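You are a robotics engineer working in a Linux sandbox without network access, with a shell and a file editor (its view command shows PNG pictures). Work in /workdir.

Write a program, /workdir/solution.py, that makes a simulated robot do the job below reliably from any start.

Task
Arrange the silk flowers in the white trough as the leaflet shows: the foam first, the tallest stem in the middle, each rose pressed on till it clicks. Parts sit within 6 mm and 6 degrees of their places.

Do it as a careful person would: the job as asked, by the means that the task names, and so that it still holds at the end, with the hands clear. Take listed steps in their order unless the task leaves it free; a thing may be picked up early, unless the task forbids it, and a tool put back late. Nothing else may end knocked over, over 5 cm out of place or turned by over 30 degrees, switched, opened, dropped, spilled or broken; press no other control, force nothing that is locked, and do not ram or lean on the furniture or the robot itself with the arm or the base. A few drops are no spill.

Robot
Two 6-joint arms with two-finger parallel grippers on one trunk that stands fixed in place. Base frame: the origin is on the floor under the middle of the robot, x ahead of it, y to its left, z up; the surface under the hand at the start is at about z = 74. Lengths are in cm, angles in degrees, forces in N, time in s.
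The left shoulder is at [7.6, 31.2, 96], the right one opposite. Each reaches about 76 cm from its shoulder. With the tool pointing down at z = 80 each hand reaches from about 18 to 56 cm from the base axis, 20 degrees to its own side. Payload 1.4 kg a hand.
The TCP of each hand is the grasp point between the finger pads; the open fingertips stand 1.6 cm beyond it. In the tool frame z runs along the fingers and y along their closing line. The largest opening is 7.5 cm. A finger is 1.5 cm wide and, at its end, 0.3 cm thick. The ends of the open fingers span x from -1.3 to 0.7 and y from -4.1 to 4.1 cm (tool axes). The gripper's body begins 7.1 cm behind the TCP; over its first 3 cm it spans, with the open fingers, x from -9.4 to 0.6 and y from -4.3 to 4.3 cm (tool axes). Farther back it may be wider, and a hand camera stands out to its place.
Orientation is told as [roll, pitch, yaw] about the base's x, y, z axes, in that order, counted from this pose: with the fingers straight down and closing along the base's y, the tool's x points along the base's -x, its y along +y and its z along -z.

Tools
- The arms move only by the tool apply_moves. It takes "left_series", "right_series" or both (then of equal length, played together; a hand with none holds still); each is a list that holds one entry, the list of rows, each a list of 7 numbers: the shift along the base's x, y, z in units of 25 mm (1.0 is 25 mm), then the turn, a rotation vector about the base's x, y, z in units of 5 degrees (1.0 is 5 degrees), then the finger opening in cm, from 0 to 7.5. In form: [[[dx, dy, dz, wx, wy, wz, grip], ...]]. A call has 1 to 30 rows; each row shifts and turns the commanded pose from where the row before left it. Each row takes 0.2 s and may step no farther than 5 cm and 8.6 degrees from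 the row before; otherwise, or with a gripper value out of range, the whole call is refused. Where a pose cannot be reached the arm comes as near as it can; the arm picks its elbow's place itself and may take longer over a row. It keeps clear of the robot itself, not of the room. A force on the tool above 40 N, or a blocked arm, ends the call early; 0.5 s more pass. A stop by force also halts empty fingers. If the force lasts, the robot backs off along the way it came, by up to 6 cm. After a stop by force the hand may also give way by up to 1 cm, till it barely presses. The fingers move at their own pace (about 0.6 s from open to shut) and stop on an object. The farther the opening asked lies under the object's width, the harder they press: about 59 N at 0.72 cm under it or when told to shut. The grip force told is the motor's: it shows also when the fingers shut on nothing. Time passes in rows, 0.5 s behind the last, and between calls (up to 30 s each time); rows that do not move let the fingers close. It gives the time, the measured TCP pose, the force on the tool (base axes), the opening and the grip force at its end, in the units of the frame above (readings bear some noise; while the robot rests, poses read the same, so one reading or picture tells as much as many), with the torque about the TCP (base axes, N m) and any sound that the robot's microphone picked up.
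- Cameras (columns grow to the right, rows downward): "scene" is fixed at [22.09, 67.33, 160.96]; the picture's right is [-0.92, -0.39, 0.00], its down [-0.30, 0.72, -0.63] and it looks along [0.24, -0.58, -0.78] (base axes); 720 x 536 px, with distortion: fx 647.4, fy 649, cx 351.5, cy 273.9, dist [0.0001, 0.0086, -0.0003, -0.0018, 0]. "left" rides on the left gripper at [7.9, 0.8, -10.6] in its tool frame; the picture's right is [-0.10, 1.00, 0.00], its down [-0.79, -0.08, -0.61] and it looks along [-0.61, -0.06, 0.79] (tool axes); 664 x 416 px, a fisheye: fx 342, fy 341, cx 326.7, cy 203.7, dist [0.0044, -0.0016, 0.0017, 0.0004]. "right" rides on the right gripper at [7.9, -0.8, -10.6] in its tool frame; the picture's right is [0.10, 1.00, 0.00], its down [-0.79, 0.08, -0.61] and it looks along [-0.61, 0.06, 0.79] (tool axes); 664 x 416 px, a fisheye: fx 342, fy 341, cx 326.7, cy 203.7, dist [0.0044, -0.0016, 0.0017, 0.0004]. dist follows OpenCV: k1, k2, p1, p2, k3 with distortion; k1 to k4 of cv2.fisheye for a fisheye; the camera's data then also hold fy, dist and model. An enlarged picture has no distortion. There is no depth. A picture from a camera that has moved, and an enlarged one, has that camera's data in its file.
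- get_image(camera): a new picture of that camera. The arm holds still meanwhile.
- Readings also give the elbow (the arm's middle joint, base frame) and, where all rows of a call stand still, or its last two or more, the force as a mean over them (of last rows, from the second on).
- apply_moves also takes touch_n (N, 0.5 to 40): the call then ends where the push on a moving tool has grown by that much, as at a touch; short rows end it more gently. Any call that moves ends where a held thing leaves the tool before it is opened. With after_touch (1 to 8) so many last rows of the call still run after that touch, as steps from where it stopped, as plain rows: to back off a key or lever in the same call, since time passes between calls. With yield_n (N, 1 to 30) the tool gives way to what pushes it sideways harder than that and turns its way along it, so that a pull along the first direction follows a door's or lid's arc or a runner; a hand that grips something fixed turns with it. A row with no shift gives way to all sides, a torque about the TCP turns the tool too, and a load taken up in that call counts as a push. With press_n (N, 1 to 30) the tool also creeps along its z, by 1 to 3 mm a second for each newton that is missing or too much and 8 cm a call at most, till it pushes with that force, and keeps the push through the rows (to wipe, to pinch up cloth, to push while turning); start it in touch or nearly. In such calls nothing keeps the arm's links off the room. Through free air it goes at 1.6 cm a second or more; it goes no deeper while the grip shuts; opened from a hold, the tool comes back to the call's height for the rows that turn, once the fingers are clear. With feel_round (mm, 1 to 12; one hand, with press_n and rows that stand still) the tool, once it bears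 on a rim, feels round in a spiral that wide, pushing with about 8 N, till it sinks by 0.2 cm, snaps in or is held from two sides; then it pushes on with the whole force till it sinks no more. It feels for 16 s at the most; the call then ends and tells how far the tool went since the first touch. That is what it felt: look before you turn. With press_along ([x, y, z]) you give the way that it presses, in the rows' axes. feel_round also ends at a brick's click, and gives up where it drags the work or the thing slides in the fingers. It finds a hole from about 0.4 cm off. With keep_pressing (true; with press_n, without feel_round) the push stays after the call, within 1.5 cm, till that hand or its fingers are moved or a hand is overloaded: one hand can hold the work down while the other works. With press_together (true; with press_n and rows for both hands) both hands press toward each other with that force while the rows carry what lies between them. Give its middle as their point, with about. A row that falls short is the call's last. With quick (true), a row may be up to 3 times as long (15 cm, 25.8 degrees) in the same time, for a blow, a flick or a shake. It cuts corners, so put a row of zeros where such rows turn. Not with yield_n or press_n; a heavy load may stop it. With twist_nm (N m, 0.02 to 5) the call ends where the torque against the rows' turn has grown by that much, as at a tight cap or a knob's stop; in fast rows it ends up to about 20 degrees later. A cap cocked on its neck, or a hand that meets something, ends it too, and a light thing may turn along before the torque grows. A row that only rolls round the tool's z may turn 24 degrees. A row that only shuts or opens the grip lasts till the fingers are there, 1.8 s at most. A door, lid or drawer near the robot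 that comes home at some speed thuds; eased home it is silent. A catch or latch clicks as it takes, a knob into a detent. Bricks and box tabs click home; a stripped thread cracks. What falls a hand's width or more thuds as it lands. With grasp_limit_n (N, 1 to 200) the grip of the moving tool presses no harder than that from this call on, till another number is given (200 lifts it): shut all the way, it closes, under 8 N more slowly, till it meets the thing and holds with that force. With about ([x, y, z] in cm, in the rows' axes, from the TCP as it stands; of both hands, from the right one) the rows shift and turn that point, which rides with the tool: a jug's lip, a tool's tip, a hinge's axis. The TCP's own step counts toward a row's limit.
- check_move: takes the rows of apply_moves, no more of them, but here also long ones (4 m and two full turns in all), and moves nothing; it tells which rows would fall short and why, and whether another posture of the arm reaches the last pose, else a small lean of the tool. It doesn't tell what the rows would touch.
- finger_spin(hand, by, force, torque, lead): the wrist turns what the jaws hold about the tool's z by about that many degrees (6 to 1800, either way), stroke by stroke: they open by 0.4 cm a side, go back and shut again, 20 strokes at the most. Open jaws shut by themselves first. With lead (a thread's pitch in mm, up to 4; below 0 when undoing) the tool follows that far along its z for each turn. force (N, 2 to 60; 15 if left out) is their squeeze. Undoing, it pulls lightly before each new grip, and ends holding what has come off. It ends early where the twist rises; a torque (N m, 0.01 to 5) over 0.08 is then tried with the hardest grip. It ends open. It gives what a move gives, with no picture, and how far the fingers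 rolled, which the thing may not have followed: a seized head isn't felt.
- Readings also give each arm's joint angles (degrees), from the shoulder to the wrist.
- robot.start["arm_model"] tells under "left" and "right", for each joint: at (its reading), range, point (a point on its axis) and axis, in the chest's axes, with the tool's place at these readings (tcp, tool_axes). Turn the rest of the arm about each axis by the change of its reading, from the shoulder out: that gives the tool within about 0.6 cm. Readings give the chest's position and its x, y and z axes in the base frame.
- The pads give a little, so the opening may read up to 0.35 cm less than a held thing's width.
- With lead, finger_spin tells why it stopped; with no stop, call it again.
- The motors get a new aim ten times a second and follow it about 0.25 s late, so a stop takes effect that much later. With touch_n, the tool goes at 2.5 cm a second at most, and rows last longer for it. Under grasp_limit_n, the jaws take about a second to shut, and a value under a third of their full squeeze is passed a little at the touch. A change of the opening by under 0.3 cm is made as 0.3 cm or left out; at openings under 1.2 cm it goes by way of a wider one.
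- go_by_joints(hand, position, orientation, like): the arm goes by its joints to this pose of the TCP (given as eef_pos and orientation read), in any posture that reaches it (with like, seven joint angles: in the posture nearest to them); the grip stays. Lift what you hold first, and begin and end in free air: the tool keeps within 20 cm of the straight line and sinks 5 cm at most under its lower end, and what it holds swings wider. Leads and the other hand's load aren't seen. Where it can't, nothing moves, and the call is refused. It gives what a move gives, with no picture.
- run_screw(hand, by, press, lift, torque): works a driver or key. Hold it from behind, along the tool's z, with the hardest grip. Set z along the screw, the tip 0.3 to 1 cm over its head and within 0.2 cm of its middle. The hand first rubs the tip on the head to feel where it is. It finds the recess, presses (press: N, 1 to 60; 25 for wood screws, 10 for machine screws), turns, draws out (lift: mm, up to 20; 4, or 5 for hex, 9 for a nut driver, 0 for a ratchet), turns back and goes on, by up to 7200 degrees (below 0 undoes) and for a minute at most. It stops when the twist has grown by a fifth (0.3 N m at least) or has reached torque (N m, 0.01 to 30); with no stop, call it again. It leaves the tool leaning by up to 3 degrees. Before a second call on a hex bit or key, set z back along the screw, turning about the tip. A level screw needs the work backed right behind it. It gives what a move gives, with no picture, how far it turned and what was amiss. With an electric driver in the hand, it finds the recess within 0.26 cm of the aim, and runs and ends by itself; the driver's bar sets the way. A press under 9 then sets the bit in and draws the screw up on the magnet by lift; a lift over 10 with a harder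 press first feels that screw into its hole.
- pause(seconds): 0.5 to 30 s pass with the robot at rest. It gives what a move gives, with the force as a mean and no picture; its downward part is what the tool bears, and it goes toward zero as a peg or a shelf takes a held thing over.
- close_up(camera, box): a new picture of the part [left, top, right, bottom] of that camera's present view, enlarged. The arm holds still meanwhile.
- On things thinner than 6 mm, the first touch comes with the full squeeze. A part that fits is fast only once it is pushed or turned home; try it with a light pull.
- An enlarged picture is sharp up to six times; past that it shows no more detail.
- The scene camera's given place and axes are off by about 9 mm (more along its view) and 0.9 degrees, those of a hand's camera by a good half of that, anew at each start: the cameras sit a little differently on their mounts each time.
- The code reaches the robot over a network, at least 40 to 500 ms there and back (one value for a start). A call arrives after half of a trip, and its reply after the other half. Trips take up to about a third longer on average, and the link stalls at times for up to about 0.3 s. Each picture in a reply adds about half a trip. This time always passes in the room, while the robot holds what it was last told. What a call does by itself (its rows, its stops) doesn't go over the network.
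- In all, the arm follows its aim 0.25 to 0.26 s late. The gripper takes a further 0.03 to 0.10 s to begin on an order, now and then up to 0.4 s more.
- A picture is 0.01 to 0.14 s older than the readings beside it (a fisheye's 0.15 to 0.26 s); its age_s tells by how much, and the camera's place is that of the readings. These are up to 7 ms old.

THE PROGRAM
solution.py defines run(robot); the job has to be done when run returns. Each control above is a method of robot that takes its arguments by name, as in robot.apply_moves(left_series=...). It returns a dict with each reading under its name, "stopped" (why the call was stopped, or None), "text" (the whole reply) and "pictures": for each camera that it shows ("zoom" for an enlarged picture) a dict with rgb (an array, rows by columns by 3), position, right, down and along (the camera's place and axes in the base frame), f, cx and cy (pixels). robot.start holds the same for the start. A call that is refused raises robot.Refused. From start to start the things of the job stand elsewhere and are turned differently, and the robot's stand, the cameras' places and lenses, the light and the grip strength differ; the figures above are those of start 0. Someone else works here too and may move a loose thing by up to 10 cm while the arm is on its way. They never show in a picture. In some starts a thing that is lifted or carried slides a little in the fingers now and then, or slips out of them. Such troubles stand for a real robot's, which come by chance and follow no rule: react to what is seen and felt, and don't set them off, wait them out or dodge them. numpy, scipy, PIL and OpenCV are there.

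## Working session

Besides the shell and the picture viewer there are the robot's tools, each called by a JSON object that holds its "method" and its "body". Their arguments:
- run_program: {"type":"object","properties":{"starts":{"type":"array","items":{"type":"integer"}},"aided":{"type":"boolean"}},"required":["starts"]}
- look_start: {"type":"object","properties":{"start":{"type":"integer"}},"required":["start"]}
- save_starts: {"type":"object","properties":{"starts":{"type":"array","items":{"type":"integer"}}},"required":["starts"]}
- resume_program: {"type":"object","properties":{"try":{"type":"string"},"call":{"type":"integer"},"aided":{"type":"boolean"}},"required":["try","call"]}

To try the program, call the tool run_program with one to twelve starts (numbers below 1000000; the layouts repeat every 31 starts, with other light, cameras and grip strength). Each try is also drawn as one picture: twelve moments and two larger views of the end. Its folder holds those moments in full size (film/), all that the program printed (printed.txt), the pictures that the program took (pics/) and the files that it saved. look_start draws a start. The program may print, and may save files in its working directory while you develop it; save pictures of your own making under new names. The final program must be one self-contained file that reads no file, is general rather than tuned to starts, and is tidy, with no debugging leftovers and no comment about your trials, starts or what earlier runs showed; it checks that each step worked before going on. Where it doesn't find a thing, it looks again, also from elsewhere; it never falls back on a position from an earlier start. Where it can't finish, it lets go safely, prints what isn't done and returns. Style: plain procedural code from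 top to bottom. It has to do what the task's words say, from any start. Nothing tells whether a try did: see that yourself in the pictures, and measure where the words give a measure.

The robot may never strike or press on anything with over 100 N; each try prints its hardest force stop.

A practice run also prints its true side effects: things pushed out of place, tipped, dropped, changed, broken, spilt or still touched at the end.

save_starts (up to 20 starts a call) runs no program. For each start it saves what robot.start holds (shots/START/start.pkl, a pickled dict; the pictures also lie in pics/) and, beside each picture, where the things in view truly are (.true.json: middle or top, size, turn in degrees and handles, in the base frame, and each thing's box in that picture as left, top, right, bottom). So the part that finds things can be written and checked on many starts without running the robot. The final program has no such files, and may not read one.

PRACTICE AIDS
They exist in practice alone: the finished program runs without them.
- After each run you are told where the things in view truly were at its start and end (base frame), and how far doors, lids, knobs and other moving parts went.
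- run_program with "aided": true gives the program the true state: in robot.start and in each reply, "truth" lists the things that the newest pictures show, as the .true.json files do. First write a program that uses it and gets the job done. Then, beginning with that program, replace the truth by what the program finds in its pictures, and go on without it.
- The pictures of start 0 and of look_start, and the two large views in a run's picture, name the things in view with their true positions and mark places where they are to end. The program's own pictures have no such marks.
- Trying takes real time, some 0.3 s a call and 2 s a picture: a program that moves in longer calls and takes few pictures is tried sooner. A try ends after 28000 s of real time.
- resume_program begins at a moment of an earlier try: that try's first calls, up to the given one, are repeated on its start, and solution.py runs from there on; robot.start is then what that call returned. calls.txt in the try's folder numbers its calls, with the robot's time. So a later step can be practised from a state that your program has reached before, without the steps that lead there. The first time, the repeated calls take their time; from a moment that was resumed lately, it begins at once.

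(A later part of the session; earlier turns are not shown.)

{"method": "run_program", "body": {"starts": [66,67,68,70,71,72,73,75]}}

```text
start 66: the program ran to its end; ended at 1250 s after 1046 calls; force stops 0; side effects: none; picture: runs/055_start66/film.png
truly, at the start (base frame, cm): white trough middle [49.7, 4.1, 76.9], turned -90.0 degrees; foam block middle [37.5, -0.4, 77.3], turned -92.0 degrees; short stem middle [46.5, 42.6, 80.7], turned -95.0 degrees; medium stem middle [51.6, 46.0, 82.5], turned -95.0 degrees; tall stem middle [50.8, 30.9, 84.3], turned -95.0 degrees; medium stem middle [51.4, 38.4, 82.5], turned -95.0 degrees; short stem middle [45.9, 35.1, 80.7], turned -95.0 degrees; leaf sprig middle [42.0, 46.9, 81.8], turned -95.0 degrees; leaf sprig middle [40.7, 32.0, 81.8], turned -95.0 degrees; blue silk rose middle [46.4, -36.6, 77.4], turned -66.0 degrees; white silk rose middle [54.6, -36.8, 77.4], turned -66.0 degrees; pink silk rose middle [43.5, -30.2, 77.4], turned -66.0 degrees; white silk rose middle [49.0, -24.0, 77.4], turned -66.0 degrees; blue silk rose middle [51.8, -30.4, 77.4], turned -66.0 degrees; flower head stand middle [48.2, -32.0, 75.1], turned -66.0 degrees; stem stand middle [46.7, 38.8, 76.1], turned -95.0 degrees
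truly, at the end (base frame, cm): white trough middle [49.7, 4.1, 76.9], turned -90.0 degrees; foam block middle [49.7, 4.1, 78.0], turned -90.0 degrees; short stem middle [49.7, 13.1, 83.1], turned 156.0 degrees; medium stem middle [49.7, 8.6, 84.9], turned 171.0 degrees; tall stem middle [49.7, 4.0, 86.7], turned -127.0 degrees; medium stem middle [49.8, -0.6, 84.9], turned -102.0 degrees; short stem middle [49.8, -5.2, 83.1], turned -56.0 degrees; leaf sprig middle [49.5, 17.1, 84.2], turned -63.0 degrees; leaf sprig middle [50.0, -9.3, 84.2], turned -153.0 degrees; blue silk rose middle [49.8, -5.2, 89.6], turned -48.0 degrees; white silk rose middle [49.7, 8.6, 93.2], turned -68.0 degrees; pink silk rose middle [49.7, 4.0, 96.8], turned -22.0 degrees; white silk rose middle [49.8, -0.6, 93.2], turned -25.0 degrees; blue silk rose middle [49.7, 12.9, 89.6], turned -79.0 degrees; flower head stand middle [48.0, -32.0, 75.1], turned -67.0 degrees; stem stand middle [46.6, 38.8, 76.1], turned -95.0 degrees
The flowers are arranged. [call 1046 view 170]

start 67: the program ran to its end; ended at 1263 s after 1040 calls; force stops 0; side effects: none; picture: runs/055_start67/film.png
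truly, at the start (base frame, cm): white trough middle [49.1, 4.4, 76.9], turned -74.0 degrees; foam block middle [36.7, 4.1, 77.3], turned -90.0 degrees; short stem middle [51.6, 41.0, 80.7], turned -109.0 degrees; medium stem middle [57.3, 43.0, 82.5], turned -109.0 degrees; tall stem middle [52.9, 28.6, 84.3], turned -109.0 degrees; medium stem middle [55.3, 35.7, 82.5], turned -109.0 degrees; short stem middle [49.1, 33.9, 80.7], turned -109.0 degrees; leaf sprig middle [48.2, 46.2, 81.8], turned -109.0 degrees; leaf sprig middle [43.3, 32.1, 81.8], turned -109.0 degrees; blue silk rose middle [49.7, -33.6, 77.4], turned -68.0 degrees; white silk rose middle [58.0, -34.0, 77.4], turned -68.0 degrees; pink silk rose middle [47.1, -27.1, 77.4], turned -68.0 degrees; white silk rose middle [52.8, -21.0, 77.4], turned -68.0 degrees; blue silk rose middle [55.4, -27.5, 77.4], turned -68.0 degrees; flower head stand middle [51.7, -29.0, 75.1], turned -68.0 degrees; stem stand middle [50.8, 37.3, 76.1], turned -109.0 degrees
truly, at the end (base frame, cm): white trough middle [49.1, 4.4, 76.9], turned -74.0 degrees; foam block middle [49.1, 4.3, 78.0], turned -74.0 degrees; short stem middle [46.5, 13.1, 83.1], turned -171.0 degrees; medium stem middle [47.8, 8.7, 84.9], turned -151.0 degrees; tall stem middle [49.2, 4.2, 86.7], turned -137.0 degrees; medium stem middle [50.4, -0.1, 84.9], turned -84.0 degrees; short stem middle [51.8, -4.4, 83.1], turned -42.0 degrees; leaf sprig middle [45.4, 17.0, 84.2], turned 156.0 degrees; leaf sprig middle [52.8, -8.5, 84.2], turned -132.0 degrees; blue silk rose middle [46.5, 13.1, 89.6], turned -79.0 degrees; white silk rose middle [50.4, -0.1, 93.2], turned -39.0 degrees; pink silk rose middle [49.2, 4.2, 96.8], turned -35.0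 degrees; white silk rose middle [47.8, 8.7, 93.2], turned -77.0 degrees; blue silk rose middle [51.8, -4.2, 89.6], turned -70.0 degrees; flower head stand middle [51.5, -29.1, 75.1], turned -68.0 degrees; stem stand middle [50.7, 37.3, 76.1], turned -109.0 degrees
The flowers are arranged. [call 1040 view 173]

start 68: the program ran to its end; ended at 1750 s after 1456 calls; force stops 0; side effects: none; picture: runs/055_start68/film.png
truly, at the start (base frame, cm): white trough middle [50.4, 4.6, 76.9], turned -92.0 degrees; foam block middle [36.8, -6.3, 77.3], turned -96.0 degrees; short stem middle [53.5, 41.4, 80.7], turned -109.0 degrees; medium stem middle [59.2, 43.4, 82.5], turned -109.0 degrees; tall stem middle [54.9, 29.0, 84.3], turned -109.0 degrees; medium stem middle [57.3, 36.1, 82.5], turned -109.0 degrees; short stem middle [51.1, 34.2, 80.7], turned -109.0 degrees; leaf sprig middle [50.1, 46.6, 81.8], turned -109.0 degrees; leaf sprig middle [45.4, 32.4, 81.8], turned -109.0 degrees; blue silk rose middle [39.6, -33.4, 77.4], turned -118.0 degrees; white silk rose middle [44.6, -40.0, 77.4], turned -118.0 degrees; pink silk rose middle [43.0, -27.2, 77.4], turned -118.0 degrees; white silk rose middle [51.2, -27.7, 77.4], turned -118.0 degrees; blue silk rose middle [47.9, -33.9, 77.4], turned -118.0 degrees; flower head stand middle [44.4, -32.0, 75.1], turned -118.0 degrees; stem stand middle [52.8, 37.6, 76.1], turned -109.0 degrees
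truly, at the end (base frame, cm): white trough middle [49.3, 7.1, 76.9], turned -98.0 degrees; foam block middle [49.2, 7.2, 78.0], turned -98.0 degrees; short stem middle [50.5, 16.3, 83.1], turned 92.0 degrees; medium stem middle [49.8, 11.7, 84.9], turned -161.0 degrees; tall stem middle [49.1, 7.2, 86.7], turned -142.0 degrees; medium stem middle [48.5, 2.7, 84.9], turned -88.0 degrees; short stem middle [48.0, -1.9, 83.1], turned -111.0 degrees; leaf sprig middle [51.1, 20.4, 84.2], turned -77.0 degrees; leaf sprig middle [47.6, -5.8, 84.2], turned -165.0 degrees; blue silk rose middle [50.7, 16.3, 89.6], turned -109.0 degrees; white silk rose middle [49.8, 11.7, 93.2], turned -68.0 degrees; pink silk rose middle [49.1, 7.2, 96.8], turned -97.0 degrees; white silk rose middle [48.5, 2.7, 93.2], turned -66.0 degrees; blue silk rose middle [48.0, -1.9, 89.6], turned -105.0 degrees; flower head stand middle [44.2, -31.9, 75.1], turned -118.0 degrees; stem stand middle [52.8, 37.6, 76.1], turned -109.0 degrees
Trouble: the leaf sprig is not down in its hole. [call 1056 view 174]
Trouble: the leaf sprig is not in the hand. [call 1082 view 177]
Trouble: the left hand does not get to where it should. [call 1088 view 177]
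Trouble: the leaf sprig is not in the hand. [call 1115 view 181]
Trouble: the leaf sprig is not in the hand. [call 1140 view 184]
The flowers are arranged. [call 1456 view 235]

start 70: the program ran to its end; ended at 1510 s after 1168 calls; force stops 0; side effects: none; picture: runs/055_start70/film.png
truly, at the start (base frame, cm): white trough middle [49.7, 4.1, 76.9], turned -90.0 degrees; foam block middle [36.9, 1.7, 77.3], turned -94.0 degrees; short stem middle [49.5, 39.8, 80.7], turned -64.0 degrees; medium stem middle [52.1, 45.3, 82.5], turned -64.0 degrees; tall stem middle [59.2, 32.0, 84.3], turned -64.0 degrees; medium stem middle [55.8, 38.8, 82.5], turned -64.0 degrees; short stem middle [52.8, 33.1, 80.7], turned -64.0 degrees; leaf sprig middle [43.4, 41.2, 81.8], turned -64.0 degrees; leaf sprig middle [50.0, 27.7, 81.8], turned -64.0 degrees; blue silk rose middle [48.7, -30.8, 77.4], turned -121.0 degrees; white silk rose middle [53.3, -37.7, 77.4], turned -121.0 degrees; pink silk rose middle [52.3, -24.8, 77.4], turned -121.0 degrees; white silk rose middle [60.6, -25.7, 77.4], turned -121.0 degrees; blue silk rose middle [56.9, -31.7, 77.4], turned -121.0 degrees; stem stand middle [51.6, 36.7, 76.1], turned -64.0 degrees; flower head stand middle [53.5, -29.6, 75.1], turned -121.0 degrees
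truly, at the end (base frame, cm): white trough middle [49.7, 4.1, 76.9], turned -90.0 degrees; foam block middle [49.7, 4.2, 78.0], turned -90.0 degrees; short stem middle [49.7, 13.4, 83.1], turned -97.0 degrees; medium stem middle [49.6, 8.8, 84.9], turned -107.0 degrees; tall stem middle [49.7, 4.2, 86.7], turned -100.0 degrees; medium stem middle [49.6, -0.4, 84.9], turned -64.0 degrees; short stem middle [49.6, -5.1, 83.1], turned -45.0 degrees; leaf sprig middle [49.6, 17.3, 84.1], turned -34.0 degrees; leaf sprig middle [49.6, -8.9, 84.2], turned -117.0 degrees; blue silk rose middle [49.7, 13.4, 89.6], turned -53.0 degrees; white silk rose middle [49.6, -0.4, 93.2], turned -55.0 degrees; pink silk rose middle [49.7, 4.2, 96.8], turned -84.0 degrees; white silk rose middle [49.6, 8.8, 93.2], turned -60.0 degrees; blue silk rose middle [49.4, -5.3, 89.6], turned -41.0 degrees; stem stand middle [51.5, 36.7, 76.1], turned -64.0 degrees; flower head stand middle [53.4, -29.6, 75.1], turned -121.0 degrees
The flowers are arranged. [call 1168 view 194]

start 71: the program ran to its end; ended at 1644 s after 1044 calls; force stops 0; side effects: none; picture: runs/055_start71/film.png
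truly, at the start (base frame, cm): white trough middle [49.7, 4.1, 76.9], turned -90.0 degrees; foam block middle [36.8, 2.0, 77.3], turned -93.0 degrees; short stem middle [51.1, 39.8, 80.7], turned -92.0 degrees; medium stem middle [56.0, 43.3, 82.5], turned -92.0 degrees; tall stem middle [56.0, 28.3, 84.3], turned -92.0 degrees; medium stem middle [56.2, 35.8, 82.5], turned -92.0 degrees; short stem middle [50.8, 32.3, 80.7], turned -92.0 degrees; leaf sprig middle [46.4, 43.8, 81.8], turned -92.0 degrees; leaf sprig middle [45.8, 28.8, 81.8], turned -92.0 degrees; blue silk rose middle [50.0, -35.3, 77.4], turned -64.0 degrees; white silk rose middle [58.3, -35.1, 77.4], turned -64.0 degrees; pink silk rose middle [46.9, -29.0, 77.4], turned -64.0 degrees; white silk rose middle [52.2, -22.6, 77.4], turned -64.0 degrees; blue silk rose middle [55.2, -28.9, 77.4], turned -64.0 degrees; stem stand middle [51.5, 36.0, 76.1], turned -92.0 degrees; flower head stand middle [51.6, -30.6, 75.1], turned -64.0 degrees
truly, at the end (base frame, cm): white trough middle [49.7, 4.1, 76.9], turned -90.0 degrees; foam block middle [49.8, 4.1, 78.0], turned -90.0 degrees; short stem middle [49.7, 13.3, 83.1], turned -153.0 degrees; medium stem middle [49.8, 8.7, 84.9], turned -149.0 degrees; tall stem middle [49.7, 4.2, 86.7], turned -117.0 degrees; medium stem middle [49.7, -0.4, 84.9], turned -93.0 degrees; short stem middle [49.9, -5.0, 83.1], turned -45.0 degrees; leaf sprig middle [49.8, 17.5, 84.2], turned -63.0 degrees; leaf sprig middle [49.7, -9.2, 84.2], turned -145.0 degrees; blue silk rose middle [49.7, 13.3, 89.6], turned -80.0 degrees; white silk rose middle [49.8, 8.7, 93.2], turned -8.0 degrees; pink silk rose middle [49.7, 4.2, 96.8], turned -21.0 degrees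; white silk rose middle [49.7, -0.4, 93.2], turned -59.0 degrees; blue silk rose middle [49.9, -5.0, 89.6], turned -41.0 degrees; flower head stand middle [51.3, -30.6, 75.1], turned -64.0 degrees; stem stand middle [51.5, 36.0, 76.1], turned -92.0 degrees
The flowers are arranged. [call 1044 view 176]

start 72: the program ran to its end; ended at 1869 s after 1263 calls; force stops 0; side effects: none; picture: runs/055_start72/film.png
truly, at the start (base frame, cm): white trough middle [49.7, 4.1, 76.9], turned -90.0 degrees; foam block middle [36.7, 4.1, 77.3], turned -90.0 degrees; short stem middle [51.0, 40.5, 80.7], turned -94.0 degrees; medium stem middle [56.0, 43.9, 82.5], turned -94.0 degrees; tall stem middle [55.4, 28.8, 84.3], turned -94.0 degrees; medium stem middle [55.9, 36.3, 82.5], turned -94.0 degrees; short stem middle [50.5, 33.0, 80.7], turned -94.0 degrees; leaf sprig middle [46.4, 44.7, 81.8], turned -94.0 degrees; leaf sprig middle [45.4, 29.7, 81.8], turned -94.0 degrees; blue silk rose middle [45.4, -29.3, 77.4], turned -118.0 degrees; white silk rose middle [50.4, -35.9, 77.4], turned -118.0 degrees; pink silk rose middle [48.6, -23.1, 77.4], turned -118.0 degrees; white silk rose middle [56.9, -23.6, 77.4], turned -118.0 degrees; blue silk rose middle [53.6, -29.7, 77.4], turned -118.0 degrees; stem stand middle [51.2, 36.7, 76.1], turned -94.0 degrees; flower head stand middle [50.1, -27.9, 75.1], turned -118.0 degrees
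truly, at the end (base frame, cm): white trough middle [49.7, 4.1, 76.9], turned -90.0 degrees; foam block middle [49.8, 4.0, 78.0], turned -90.0 degrees; short stem middle [49.8, 13.3, 83.1], turned -155.0 degrees; medium stem middle [49.6, 8.7, 84.9], turned -180.0 degrees; tall stem middle [49.6, 3.9, 86.7], turned -125.0 degrees; medium stem middle [49.7, -0.6, 84.9], turned -96.0 degrees; short stem middle [49.8, -5.1, 83.1], turned -53.0 degrees; leaf sprig middle [49.8, 17.1, 84.2], turned -56.0 degrees; leaf sprig middle [49.8, -9.0, 84.2], turned -149.0 degrees; blue silk rose middle [49.9, 13.6, 89.6], turned -69.0 degrees; white silk rose middle [49.5, 8.8, 93.2], turned -56.0 degrees; pink silk rose middle [49.4, 3.8, 96.8], turned -83.0 degrees; white silk rose middle [49.7, -0.6, 93.2], turned -110.0 degrees; blue silk rose middle [49.9, -4.9, 89.6], turned -41.0 degrees; flower head stand middle [49.9, -27.8, 75.1], turned -118.0 degrees; stem stand middle [51.2, 36.7, 76.1], turned -94.0 degrees
Trouble: the foam is not where it was. [call 658 view 106]
The flowers are arranged. [call 1263 view 214]

start 73: the program ran to its end; ended at 1703 s after 1226 calls; force stops 0; side effects: none; picture: runs/055_start73/film.png
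truly, at the start (base frame, cm): white trough middle [49.7, 4.1, 76.9], turned -90.0 degrees; foam block middle [36.7, 5.6, 77.3], turned -93.0 degrees; short stem middle [54.4, 41.7, 80.7], turned -84.0 degrees; medium stem middle [58.7, 46.0, 82.5], turned -84.0 degrees; tall stem middle [60.8, 31.0, 84.3], turned -84.0 degrees; medium stem middle [59.9, 38.5, 82.5], turned -84.0 degrees; short stem middle [55.1, 34.3, 80.7], turned -84.0 degrees; leaf sprig middle [49.1, 45.1, 81.8], turned -84.0 degrees; leaf sprig middle [50.7, 30.2, 81.8], turned -84.0 degrees; blue silk rose middle [45.2, -33.4, 77.4], turned -99.0 degrees; white silk rose middle [52.1, -38.0, 77.4], turned -99.0 degrees; pink silk rose middle [46.2, -26.5, 77.4], turned -99.0 degrees; white silk rose middle [54.2, -24.2, 77.4], turned -99.0 degrees; blue silk rose middle [53.1, -31.1, 77.4], turned -99.0 degrees; flower head stand middle [49.2, -30.5, 75.1], turned -99.0 degrees; stem stand middle [55.2, 38.1, 76.1], turned -84.0 degrees
truly, at the end (base frame, cm): white trough middle [49.7, 4.1, 76.9], turned -90.0 degrees; foam block middle [49.7, 4.0, 78.0], turned -90.0 degrees; short stem middle [49.7, 13.2, 83.1], turned -99.0 degrees; medium stem middle [49.7, 8.6, 84.9], turned -135.0 degrees; tall stem middle [49.7, 4.1, 86.7], turned -116.0 degrees; medium stem middle [49.8, -0.6, 84.9], turned -63.0 degrees; short stem middle [49.7, -5.2, 83.1], turned -44.0 degrees; leaf sprig middle [49.8, 17.2, 84.2], turned -57.0 degrees; leaf sprig middle [49.8, -9.3, 84.2], turned -137.0 degrees; blue silk rose middle [49.7, -5.2, 89.6], turned -37.0 degrees; white silk rose middle [49.7, 8.6, 93.2], turned -31.0 degrees; pink silk rose middle [49.7, 4.1, 96.8], turned -66.0 degrees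; white silk rose middle [49.8, -0.6, 93.2], turned -85.0 degrees; blue silk rose middle [49.7, 13.2, 89.6], turned -46.0 degrees; flower head stand middle [48.8, -30.5, 75.1], turned -99.0 degrees; stem stand middle [55.1, 38.0, 76.1], turned -84.0 degrees
The flowers are arranged. [call 1226 view 211]

start 75: the program ran to its end; ended at 1590 s after 1063 calls; force stops 0; side effects: none; picture: runs/055_start75/film.png
truly, at the start (base frame, cm): white trough middle [49.7, 4.1, 76.9], turned -90.0 degrees; foam block middle [36.8, 3.2, 77.3], turned -94.0 degrees; short stem middle [55.8, 38.0, 80.7], turned -106.0 degrees; medium stem middle [61.4, 40.4, 82.5], turned -106.0 degrees; tall stem middle [57.8, 25.7, 84.3], turned -106.0 degrees; medium stem middle [59.8, 33.0, 82.5], turned -106.0 degrees; short stem middle [53.7, 30.8, 80.7], turned -106.0 degrees; leaf sprig middle [52.1, 43.1, 81.8], turned -106.0 degrees; leaf sprig middle [48.1, 28.7, 81.8], turned -106.0 degrees; blue silk rose middle [49.4, -28.7, 77.4], turned -106.0 degrees; white silk rose middle [55.6, -34.1, 77.4], turned -106.0 degrees; pink silk rose middle [51.4, -21.9, 77.4], turned -106.0 degrees; white silk rose middle [59.5, -20.7, 77.4], turned -106.0 degrees; blue silk rose middle [57.6, -27.4, 77.4], turned -106.0 degrees; flower head stand middle [53.8, -26.3, 75.1], turned -106.0 degrees; stem stand middle [55.2, 34.3, 76.1], turned -106.0 degrees
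truly, at the end (base frame, cm): white trough middle [49.7, 4.1, 76.9], turned -90.0 degrees; foam block middle [49.8, 4.0, 78.0], turned -90.0 degrees; short stem middle [49.9, 13.2, 83.1], turned -88.0 degrees; medium stem middle [49.8, 8.6, 84.9], turned -135.0 degrees; tall stem middle [49.9, 4.0, 86.7], turned -134.0 degrees; medium stem middle [49.9, -0.6, 84.9], turned -81.0 degrees; short stem middle [49.9, -5.1, 83.1], turned -45.0 degrees; leaf sprig middle [49.8, 17.2, 84.2], turned 160.0 degrees; leaf sprig middle [50.0, -9.1, 84.2], turned -163.0 degrees; blue silk rose middle [50.1, 13.2, 89.6], turned -55.0 degrees; white silk rose middle [49.8, 8.6, 93.2], turned -55.0 degrees; pink silk rose middle [49.9, 4.0, 96.8], turned -70.0 degrees; white silk rose middle [49.9, -0.6, 93.2], turned -86.0 degrees; blue silk rose middle [49.9, -5.1, 89.6], turned -51.0 degrees; flower head stand middle [53.6, -26.3, 75.1], turned -106.0 degrees; stem stand middle [55.2, 34.3, 76.1], turned -106.0 degrees
The flowers are arranged. [call 1063 view 184]
```

```bash
cd /workdir && n=$(grep -n "== step set_stem.*leaf" runs/055_start68/log.txt | head -1 | cut -d: -f1) && sed -n "$n,\$p" runs/055_start68/log.txt | grep -v "backed" | cut -c1-230 | head -150
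```

```text
== step set_stem ['left', 'leaf sprig', 'foam', 13.2]
   look left [10. 50. 37.] cost 0.3 0
   fit [167] 12 wood q 0.97 [52.8  38.53 74.  ] moved [-0.04 -0.   -0.  ] [ 0.2 -0.1  0. ] 0.0s
   anchor left stem stand [-0.06  0.    0.06] 0.0
   fit [168] 12 wood q 0.90 [52.87 37.59 73.8 ] moved [ 0.84  0.31 -0.2 ] [ 1.  -1.5 -0.8] 0.0s
   anchor left stem stand [-0.18 -0.3  -0.36] 0.2
shut 1205.0 [45.73 32.64 87.44] [-1.2, -45.3, 4.1] F [0.28, -0.36, 0.25] w 1.78 51.3 off [0.19 0.21 0.18] ask [-0.9  0.2  0.5]  
   look right [25. 20. 34.] cost 5.0 0
   fit [169] 43 foam q 1.00 [50.42  4.91 74.7 ] moved [ 0.12 -0.2   0.03] [ 0.3 -0.  -0.1] 0.1s
   anchor right foam [-0.64  0.3   0.1 ] 0.6
   look right [60. 28. 34.] cost 4.0 0
   fit [170] 43 foam q 1.00 [50.52  4.83 74.62] moved [ 0.2  -0.1  -0.05] [ 0.2  0.  -0.5] 0.1s
   anchor right foam [-0.58 -0.21 -0.06] 0.6
   fit [169, 170] 2 stem q 1.00 [51.74 -9.06 84.36] moved [-0.09  0.96  0.11] [ 0.8  2.3 -0. ] 0.1s
stem off [ 1.14 -0.88  3.07] [-2.01 -0.25  0.  ]
   look right [60. 28. 34.] cost 4.0 0
   fit [171] 43 foam q 0.99 [50.42  5.23 74.74] moved [-0.21 -0.19  0.07] [-0.1 -0.   0.2] 0.1s
   anchor right foam [-0.7   0.01  0.16] 0.6
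   look right [25. 28. 34.] cost 4.0 0
   fit [172] 43 foam q 0.98 [50.61  5.09 74.7 ] moved [-0.07  0.    0.03] [-0.2  0.2 -0.1] 0.1s
   anchor right foam [-0.52  0.28  0.03] 0.5
   fit [171, 172] 2 stem q 0.91 [50.48 -8.31 82.09] moved [ 0.01 -0.22  0.08] [-0.3  0.3 -0. ] 0.2s
stem off [-0.11 -0.13  0.8 ] [-0.09 -0.33  0.  ]
lower -0.20 0.39 1243.4 [50.71 -8.25 91.63] [-3.8, -47.4, -49.6] F [-5.2, 4.5, -1.2] w 1.74 50.8 off [ 0.63  0.23 -0.15] ask [-0.4  0.2  3. ]  
back off [-0.23  0.32  0.92] [0.8, 1.3, 1.5, 1.5, 1.5, 1.5, 1.5]
   look right [25. 28. 34.] cost 2.4 0
   fit [173] 45 foam q 0.99 [50.64  4.92 74.61] moved [ 0.09  0.04 -0.06] [-0.   0.  -0.3] 0.1s
   anchor right foam [-0.47  0.16 -0.23] 0.5
   look right [60. 28. 34.] cost 2.4 0
   fit [174] 45 foam q 0.99 [50.76  4.81 74.65] moved [ 0.2   0.16 -0.02] [ 0.   0.  -0.3] 0.1s
   anchor right foam [-0.54 -0.19 -0.15] 0.6
   fit [173, 174] 2 stem q 0.70 [50.65 -8.13 78.29] moved [0.   0.1  0.55] [-0.3 -0.2  0. ] 0.5s
in foam leaf sprig [13.14  0.08  3.62] lean [-0.1 -0.3] yaw 36.1 q 0.70
Trouble: the leaf sprig is not down in its hole.
      at call 1056
   look right [32. 46. 37.] cost 1.0 0
   fit [175] 45 foam q 0.95 [50.67  5.24 74.51] moved [-0.23  0.07 -0.16] [2.2 1.1 1. ] 0.1s
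   anchor right foam [-0.98 -0.05  0.75] 1.3
   look left [-27.  47.  37.] cost 0.8 0
   fit [176] 45 foam q 0.97 [50.66  4.95 74.46] moved [ 0.06  0.07 -0.21] [ 2.1  0.5 -0.3] 0.1s
   anchor left foam [-0.27  0.05  1.96] 0.9
   fit [177] 45 foam q 0.58 [50.58  4.66 74.97] moved [0.35 0.   0.3 ] [ 0.  -0.1 -0.1] 0.2s
   fit [177] 45 foam q 0.12 [48.1   2.5  77.13] moved [-0.66  3.63  0.73] [ 0.1 -0.3  0.1] 0.6s
   anchor left foam [-0.97 -0.47  1.7 ] 1.4
shut 1291.7 [50.11 -7.97 89.98] [-4.3, -43.5, -35.8] F [0.03, -0.01, 5.28] w 0.0 39.1 off [ 0.65  0.53 -0.46] ask [-0.6  0.2  3. ]  
Trouble: the leaf sprig is not in the hand.
      at call 1082
back off [-0.73  0.63  0.24] [-0.3, -0.3, -0.2, 0.2, 0.4, 0.6, 1.0]
Trouble: the left hand does not get to where it should.
      at call 1088
   look right [36. 38. 37.] cost 0.0 0
   fit [178] 45 foam q 0.93 [49.71  7.63 74.58] moved [-2.63 -0.87 -0.09] [ 0.2 -0.9 -5.6] 0.2s
   anchor right foam [-1.98  2.94 -4.83] 40.1
   look right [33. 46. 42.] cost 2.0 0
   fit [179] 45 foam q 0.94 [49.43  7.61 74.48] moved [ 0.26  0.86 -0.19] [-0.2 -0.6 -1. ] 0.1s
   anchor right foam [-0.05 -0.04 -0.23] 0.0
   look left [-13.  48.  37.] cost 0.0 0
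   fit [180] 45 foam q 0.95 [49.73  7.43 74.71] moved [0.39 1.2  0.04] [ 0.5 -1.  -0.8] 0.1s
   anchor left foam [0.61 0.07 1.14] 0.5
   fit [181] 45 foam q 0.94 [49.58  7.58 74.79] moved [0.19 0.83 0.12] [ 0.2 -0.2  0.3] 0.1s
   anchor left foam [-0.29 -0.32  2.51] 0.9
shut 1335.1 [47.76 -5.95 91.09] [-2.6, -36.8, -64.7] F [-0.69, 0.09, 0.04] w 0.0 39.2 off [-0.11  0.38 -0.29] ask [-0.4  0.4  2.9]  
Trouble: the leaf sprig is not in the hand.
      at call 1115
back off [-0.15  0.37  0.92] [-0.4, -0.2, -0.1, 0.6, 1.2, 1.3, 1.2]
   look right [41. 32. 37.] cost 0.3 0
   fit [182] 45 foam q 0.90 [48.8   7.92 74.66] moved [-0.12  0.03 -0.01] [ 0.2 -0.2 -0.3] 0.1s
   anchor right foam [-0.    0.16 -0.29] 0.1
   look left [-33.  47.  37.] cost 0.8 0
   fit [183] 45 foam q 0.96 [49.52  7.67 74.48] moved [ 0.1   0.77 -0.19] [-0.5 -0.7 -1.3] 0.1s
   anchor left foam [0.75 0.19 0.58] 0.6
   fit [184] 45 foam q 0.89 [49.4   7.9  74.72] moved [-0.15  0.49  0.05] [-0.  -0.1 -0.1] 0.1s
   anchor left foam [-0.55 -0.29  1.96] 0.7
shut 1371.6 [47.86 -5.88 90.66] [-3.8, -36.1, -43.0] F [-0.44, -0.03, 2.37] w 0.0 39.2 off [ 0.15  0.36 -0.52] ask [-0.8  0.3  2.8]  
Trouble: the leaf sprig is not in the hand.
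      at call 1140
back off [-0.6   0.65  0.47] [-0.3, -0.4, -0.2, 0.1, 0.2, 0.5, 1.0]
   look right [49. 52. 37.] cost 2.5 0
   fit [185] 45 foam q 0.86 [49.64  7.44 74.84] moved [0.25 0.81 0.17] [ 0.3 -0.9 -1.4] 0.1s
   anchor right foam [-0.32 -0.03 -0.68] 0.3
   look left [-21.  53.  37.] cost 2.1 0
   fit [186] 45 foam q 0.96 [49.53  7.6  74.71] moved [0.09 0.73 0.04] [ 1.  -0.6 -0.9] 0.1s
   anchor left foam [-0.05  0.16  0.9 ] 0.1
   fit [187] 45 foam q 1.00 [48.96  7.71 74.64] moved [ 0.05  0.17 -0.03] [ 0.2  0.3 -0.6] 0.1s
   anchor left foam [-0.42 -0.43  1.24] 0.6
shut 1406.4 [47.87 -5.39 90.26] [-1.8, -35.6, -44.8] F [1.48, -0.83, 0.27] w 1.66 50.4 off [ 0.17  0.45 -0.42] ask [-0.8  0.2  2.1]  
   look right [ 8. 34. 42.] cost 6.0 0
   fit [188] 43 foam q 0.95 [47.47  8.31 74.23] moved [-0.47 -1.34 -0.44] [-2.2  0.3 -0.6] 0.1s
   anchor right foam [-0.06  0.27 -0.64] 0.4
   look right [66. 25. 34.] cost 4.0 0
   fit [189] 43 foam q 0.89 [49.58  7.47 74.69] moved [0.2  0.83 0.02] [ 0.1  0.  -1.1] 0.1s
   anchor right foam [ 0.05 -0.25 -0.93] 0.3
   fit [188, 189] 2 stem q 1.00 [47.57 -7.39 84.12] moved [ 0.41 -0.12 -0.42] [-1.9 -2.7 -0. ] 0.2s
stem off [-0.01 -1.95  2.83] [ 3.86  0.22 -0.  ]
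   look right [53. 29. 34.] cost 4.0 0
   fit [190] 43 foam q 0.93 [48.37  8.12 74.65] moved [-0.38 -0.43 -0.02] [-0.5  0.2  0.4] 0.1s
   anchor right foam [-0.16  0.09 -0.39] 0.2
   look right [25. 19. 34.] cost 6.0 0
   fit [191] 43 foam q 0.96 [49.27  7.76 74.71] moved [-0.1   0.51  0.04] [-0.3  0.2 -0.6] 0.1s
   anchor right foam [-0.02  0.29 -0.47] 0.3
   fit [190, 191] 2 stem q 0.98 [47.38 -5.39 81.92] moved [-0.15 -0.16 -0.04] [-0.1  0.5 -0. ] 0.1s
stem off [-0.16  0.03  0.63] [-0.34 -0.13  0.  ]
lower 0.09 0.04 1436.7 [47.71 -5.55 91.75] [0.2, -33.6, -52.0] F [2.0, -1.4, -0.7] w 1.66 50.7 off [ 0.14  0.59 -1.  ] ask [0.9 0.3 1.7]  
back off [-0.23  0.32  0.92] [1.0, 1.2, 1.4, 1.3, 1.3, 1.2, 1.2]
   look right [ 4. 14. 34.] cost 3.4 0
   fit [192] 45 foam q 0.96 [48.54  7.58 74.03] moved [ 0.15 -0.2  -0.64] [-0.9 -0.4 -0.3] 0.1s
   anchor right foam [ 0.05  0.26 -0.63] 0.4
   look right [48. 20. 34.] cost 2.4 0
   fit [193] 45 foam q 0.95 [48.81  7.5  74.62] moved [ 0.23  0.06 -0.05] [ 0.  -0.3  0. ] 0.1s
   anchor right foam [-0.12 -0.03 -0.29] 0.1
   fit [192, 193] 2 stem q 0.75 [47.68 -5.33 78.12] moved [0.03 0.19 0.38] [-0.1 -0.5  0. ] 0.4s
in foam leaf sprig [13.09  0.16  3.45] lean [ 0.3 -0.4] yaw 41.4 q 0.75
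== checkpoint 14 call 1202 t 1447.0
== step set_stem ['left', 'leaf sprig', 'foam', -13.2]
   look left [10. 50. 37.] cost 1.0 0
   fit [194] 10 wood q 0.98 [52.8  38.41 74.  ] moved [0.02 0.05 0.  ] [ 0.   0.1 -0.1] 0.0s
   anchor left stem stand [-0.03 -0.05 -0.04] 0.0
   fit [195] 10 wood q 0.95 [53.73 37.67 74.27] moved [0.5  1.13 0.27] [ 1.8 -0.9 -0.3] 0.0s
   anchor left stem stand [ 0.51 -0.37  0.08] 0.5
shut 1470.4 [49.4  47.06 87.33] [-1.3, -40.5, 22.6] F [0.67, 0.16, 0.22] w 1.89 51.5 off [-0.43  0.33  0.15] ask [-0.5  0.7  0.8]  
   look right [28. 12. 38.] cost 6.0 0
   fit [196] 45 foam q 0.99 [48.99  7.77 74.66] moved [-0.06  0.22 -0.01] [-0.2 -0.1 -0.6] 0.0s
   anchor right foam [ 0.52  0.35 -0.41] 0.7
   look right [55. 12. 34.] cost 4.0 0
   fit [197] 45 foam q 0.98 [49.08  7.46 75.23] moved [0.24 0.3  0.56] [-0.6 -0.6  0.4] 0.1s
   anchor right foam [0.52 0.06 0.02] 0.4
   fit [196, 197] 2 stem q 0.94 [49.05 22.47 84.1 ] moved [-0.74  1.04 -0.16] [-1.3  2.3 -0. ] 0.1s
stem off [-1.08  1.6   2.81] [ 2.11  0.34 -0.  ]
   look right [38. 12. 34.] cost 6.0 0
   fit [198] 45 foam q 0.99 [48.6   7.9  74.51] moved [-0.15 -0.26 -0.16] [-0.8 -0.1 -0.1] 0.1s
   anchor right foam [ 0.53  0.23 -0.07] 0.5
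   look right [11. 12. 47.] cost 10.2 0
   fit [199] 45 foam q 0.97 [48.52  7.55 74.12] moved [ 0.21 -0.34 -0.55] [-0.8 -0.4 -0.3] 0.1s
   anchor right foam [ 0.45  0.25 -0.55] 0.7
   fit [198, 199] 2 stem q 0.99 [50.35 21.01 81.9 ] moved [ 0.22 -0.06 -0.  ] [-1.3 -0.1  0. ] 0.1s
stem off [0.1  0.15 0.61] [ 0.72  0.94 -0.  ]
lower -0.01 0.60 1505.1 [50.18 20.89 91.71] [2.1, -42.1, 50.1] F [-0.1, 0.4, 1.0] w 1.89 51.0 off [-1.03  1.12 -0.01] ask [ 1.   0.2 -1.2]  
back off [0. 0. 1.] [1.0, 1.5, 1.5, 1.5, 1.5, 1.4, 1.4]
   look right [19. 12. 34.] cost 4.4 0
   fit [200] 47 foam q 0.98 [48.91  7.45 74.58] moved [ 0.27  0.01 -0.09] [-0.2 -0.1  0. ] 0.1s
   anchor right foam [ 0.5   0.13 -0.25] 0.5
   look right [54. 28. 38.] cost 3.4 0
   fit [201] 47 foam q 0.96 [48.52  7.82 74.51] moved [-0.06 -0.44 -0.16] [-0.6  0.1  0.1] 0.1s
   anchor right foam [0.3  0.1  0.25] 0.2
   fit [200, 201] 2 stem q 0.90 [50.37 20.96 77.74] moved [0.12 0.02 0.  ] [ 0.2 -0.4  0. ] 0.1s
in foam leaf sprig [-13.31   0.05   3.07] lean [0.  0.5] yaw 147.1 q 0.90
== checkpoint 15 call 1258 t 1515.6
== step look_over ['left', 'right', 'foam']
   look right [54. 28. 34.] cost 2.2 0
   fit [202] 47 foam q 0.94 [49.12  7.64 74.7 ] moved [0.07 0.15 0.03] [-0.2 -0.   0.1] 0.1s
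```

```bash
cd /workdir && cat dev/why.py; grep -n -B14 -A12 "Trouble" runs/055_start72/log.txt | cut -c1-220
```

```text
# why.py cols scale RUN:n,n ...  (n negative: counted back from the last fitted view)
exec(open('/workdir/dev/sv.py').read().split("if __name__")[0])
ims=[];labels=[]
for a in sys.argv[3:]:
    r,ns=a.split(':');r=r.replace('/','_start')
    last=max(int(os.path.basename(f)[1:4]) for f in glob.glob(f'{rundir(r)}/f[0-9]*.pkl'))
    for n in ns.split(','):
        n=int(n);n=n if n>0 else last+n
        im=shown(r,n);ims.append(im);labels.append(f'{r[4:]} {n}')
montage(ims,int(sys.argv[1]),sc=float(sys.argv[2]),labels=labels)
435-in foam short stem [-9.12  0.02  2.93] lean [ 0.3 -0.3] yaw 69.0 q 0.97
436-== checkpoint 9 call 639 t 936.4
437-== step set_rose ['right', 'white rose', 'medium stem', 'foam']
438-   look right [ 3. 50. 37.] cost 0.0 0
439-   fit [104] 15 wood q 0.97 [ 50.13 -27.52  74.01] moved [-0.11 -0.03  0.01] [-0.1 -0.1  0.3] 0.0s
440-   anchor right rose stand [0.22 0.41 0.05] 0.3
441-   fit [105] 15 wood q 0.94 [ 50.34 -27.93  74.2 ] moved [0.24 0.34 0.2 ] [ 0.5 -1.7  0.1] 0.0s
442-   anchor right rose stand [-0.05  0.13 -1.13] 0.1
443-shut 961.0 [ 57.   -23.07  77.97] [-5.1, -47.2, 10.4] F [-0.16, -0.06, -0.06] w 3.69 57.7 off [-0.02 -0.09 -0.82] ask [-3.1  2.1  1.8]  
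444-az 13.972300289889874
445-   look left [-51.  12.  33.] cost 0.0 0
446-   fit [106] 34 foam q 0.85 [49.76  4.82 74.31] moved [ 0.03 -0.02 -0.36] [-0.5  0.4  0. ] 0.1s
447-   fit [106] 34 foam q 0.86 [46.36  8.78 76.66] moved [0.36 0.34 0.03] [-0.1  2.8  2.4] 0.3s
448-   anchor left foam [-3.01  2.08  4.67] 24.6
449:Trouble: the foam is not where it was.
450-      at call 658
451-   look left [-27.  39.  37.] cost 1.5 0
452-   fit [107] 34 foam q 0.96 [49.7   5.1  74.69] moved [2.1  2.75 0.02] [ 0.8  0.3 -4.7] 0.1s
453-   anchor left foam [ 3.15 -2.77 -5.35] 15.2
454-az 15.395036656481437
455-   look left [-48.  12.  33.] cost 0.0 0
456-   fit [108] 34 foam q 0.85 [47.99  4.99 73.82] moved [ 0.81 -0.49 -0.85] [-0.6  1.   0.1] 0.2s
457-   fit [108] 34 foam q 0.00 [37.57 10.3  74.49] moved [0. 0. 0.] [0. 0. 0.] 0.5s
458-   anchor left foam [-0.15 -1.21  0.19] 1.6
459-   fit [109] 59 stem q 0.82 [49.14  1.05 77.83] moved [0.59 0.18 0.19] [ 1.4  0.  -0. ] 0.3s
460-   fit [109] 3 green q 0.98 [47.74  1.59 94.08] moved [-0.19 -0.06  0.08] [-0.4  1.6 -0. ] 0.0s
461-   fit [110] 59 stem q 1.00 [49.16  0.33 77.07] moved [ 0.49 -0.5  -0.59] [-0.2  0.3  0. ] 0.0s
```

```bash
cd /workdir && python3 dev/why.py 3 0.9 055/68:173,174,177,178,181,184,187,192,193 && sed -n 1078,1092p runs/055_start68/calls.txt | cut -c1-260
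```

```text
1078 1286.8 s apply_moves
1079 1287.8 s apply_moves
1080 1288.7 s apply_moves
1081 1290.3 s apply_moves
1082 1291.7 s apply_moves
1083 1293.0 s apply_moves
1084 1294.3 s apply_moves
1085 1295.7 s apply_moves
1086 1297.2 s apply_moves
1087 1297.4 s check_move
1088 1301.5 s apply_moves
1089 1301.6 s check_move
1090 1303.4 s apply_moves
1091 1304.9 s apply_moves
1092 1305.1 s check_move
```

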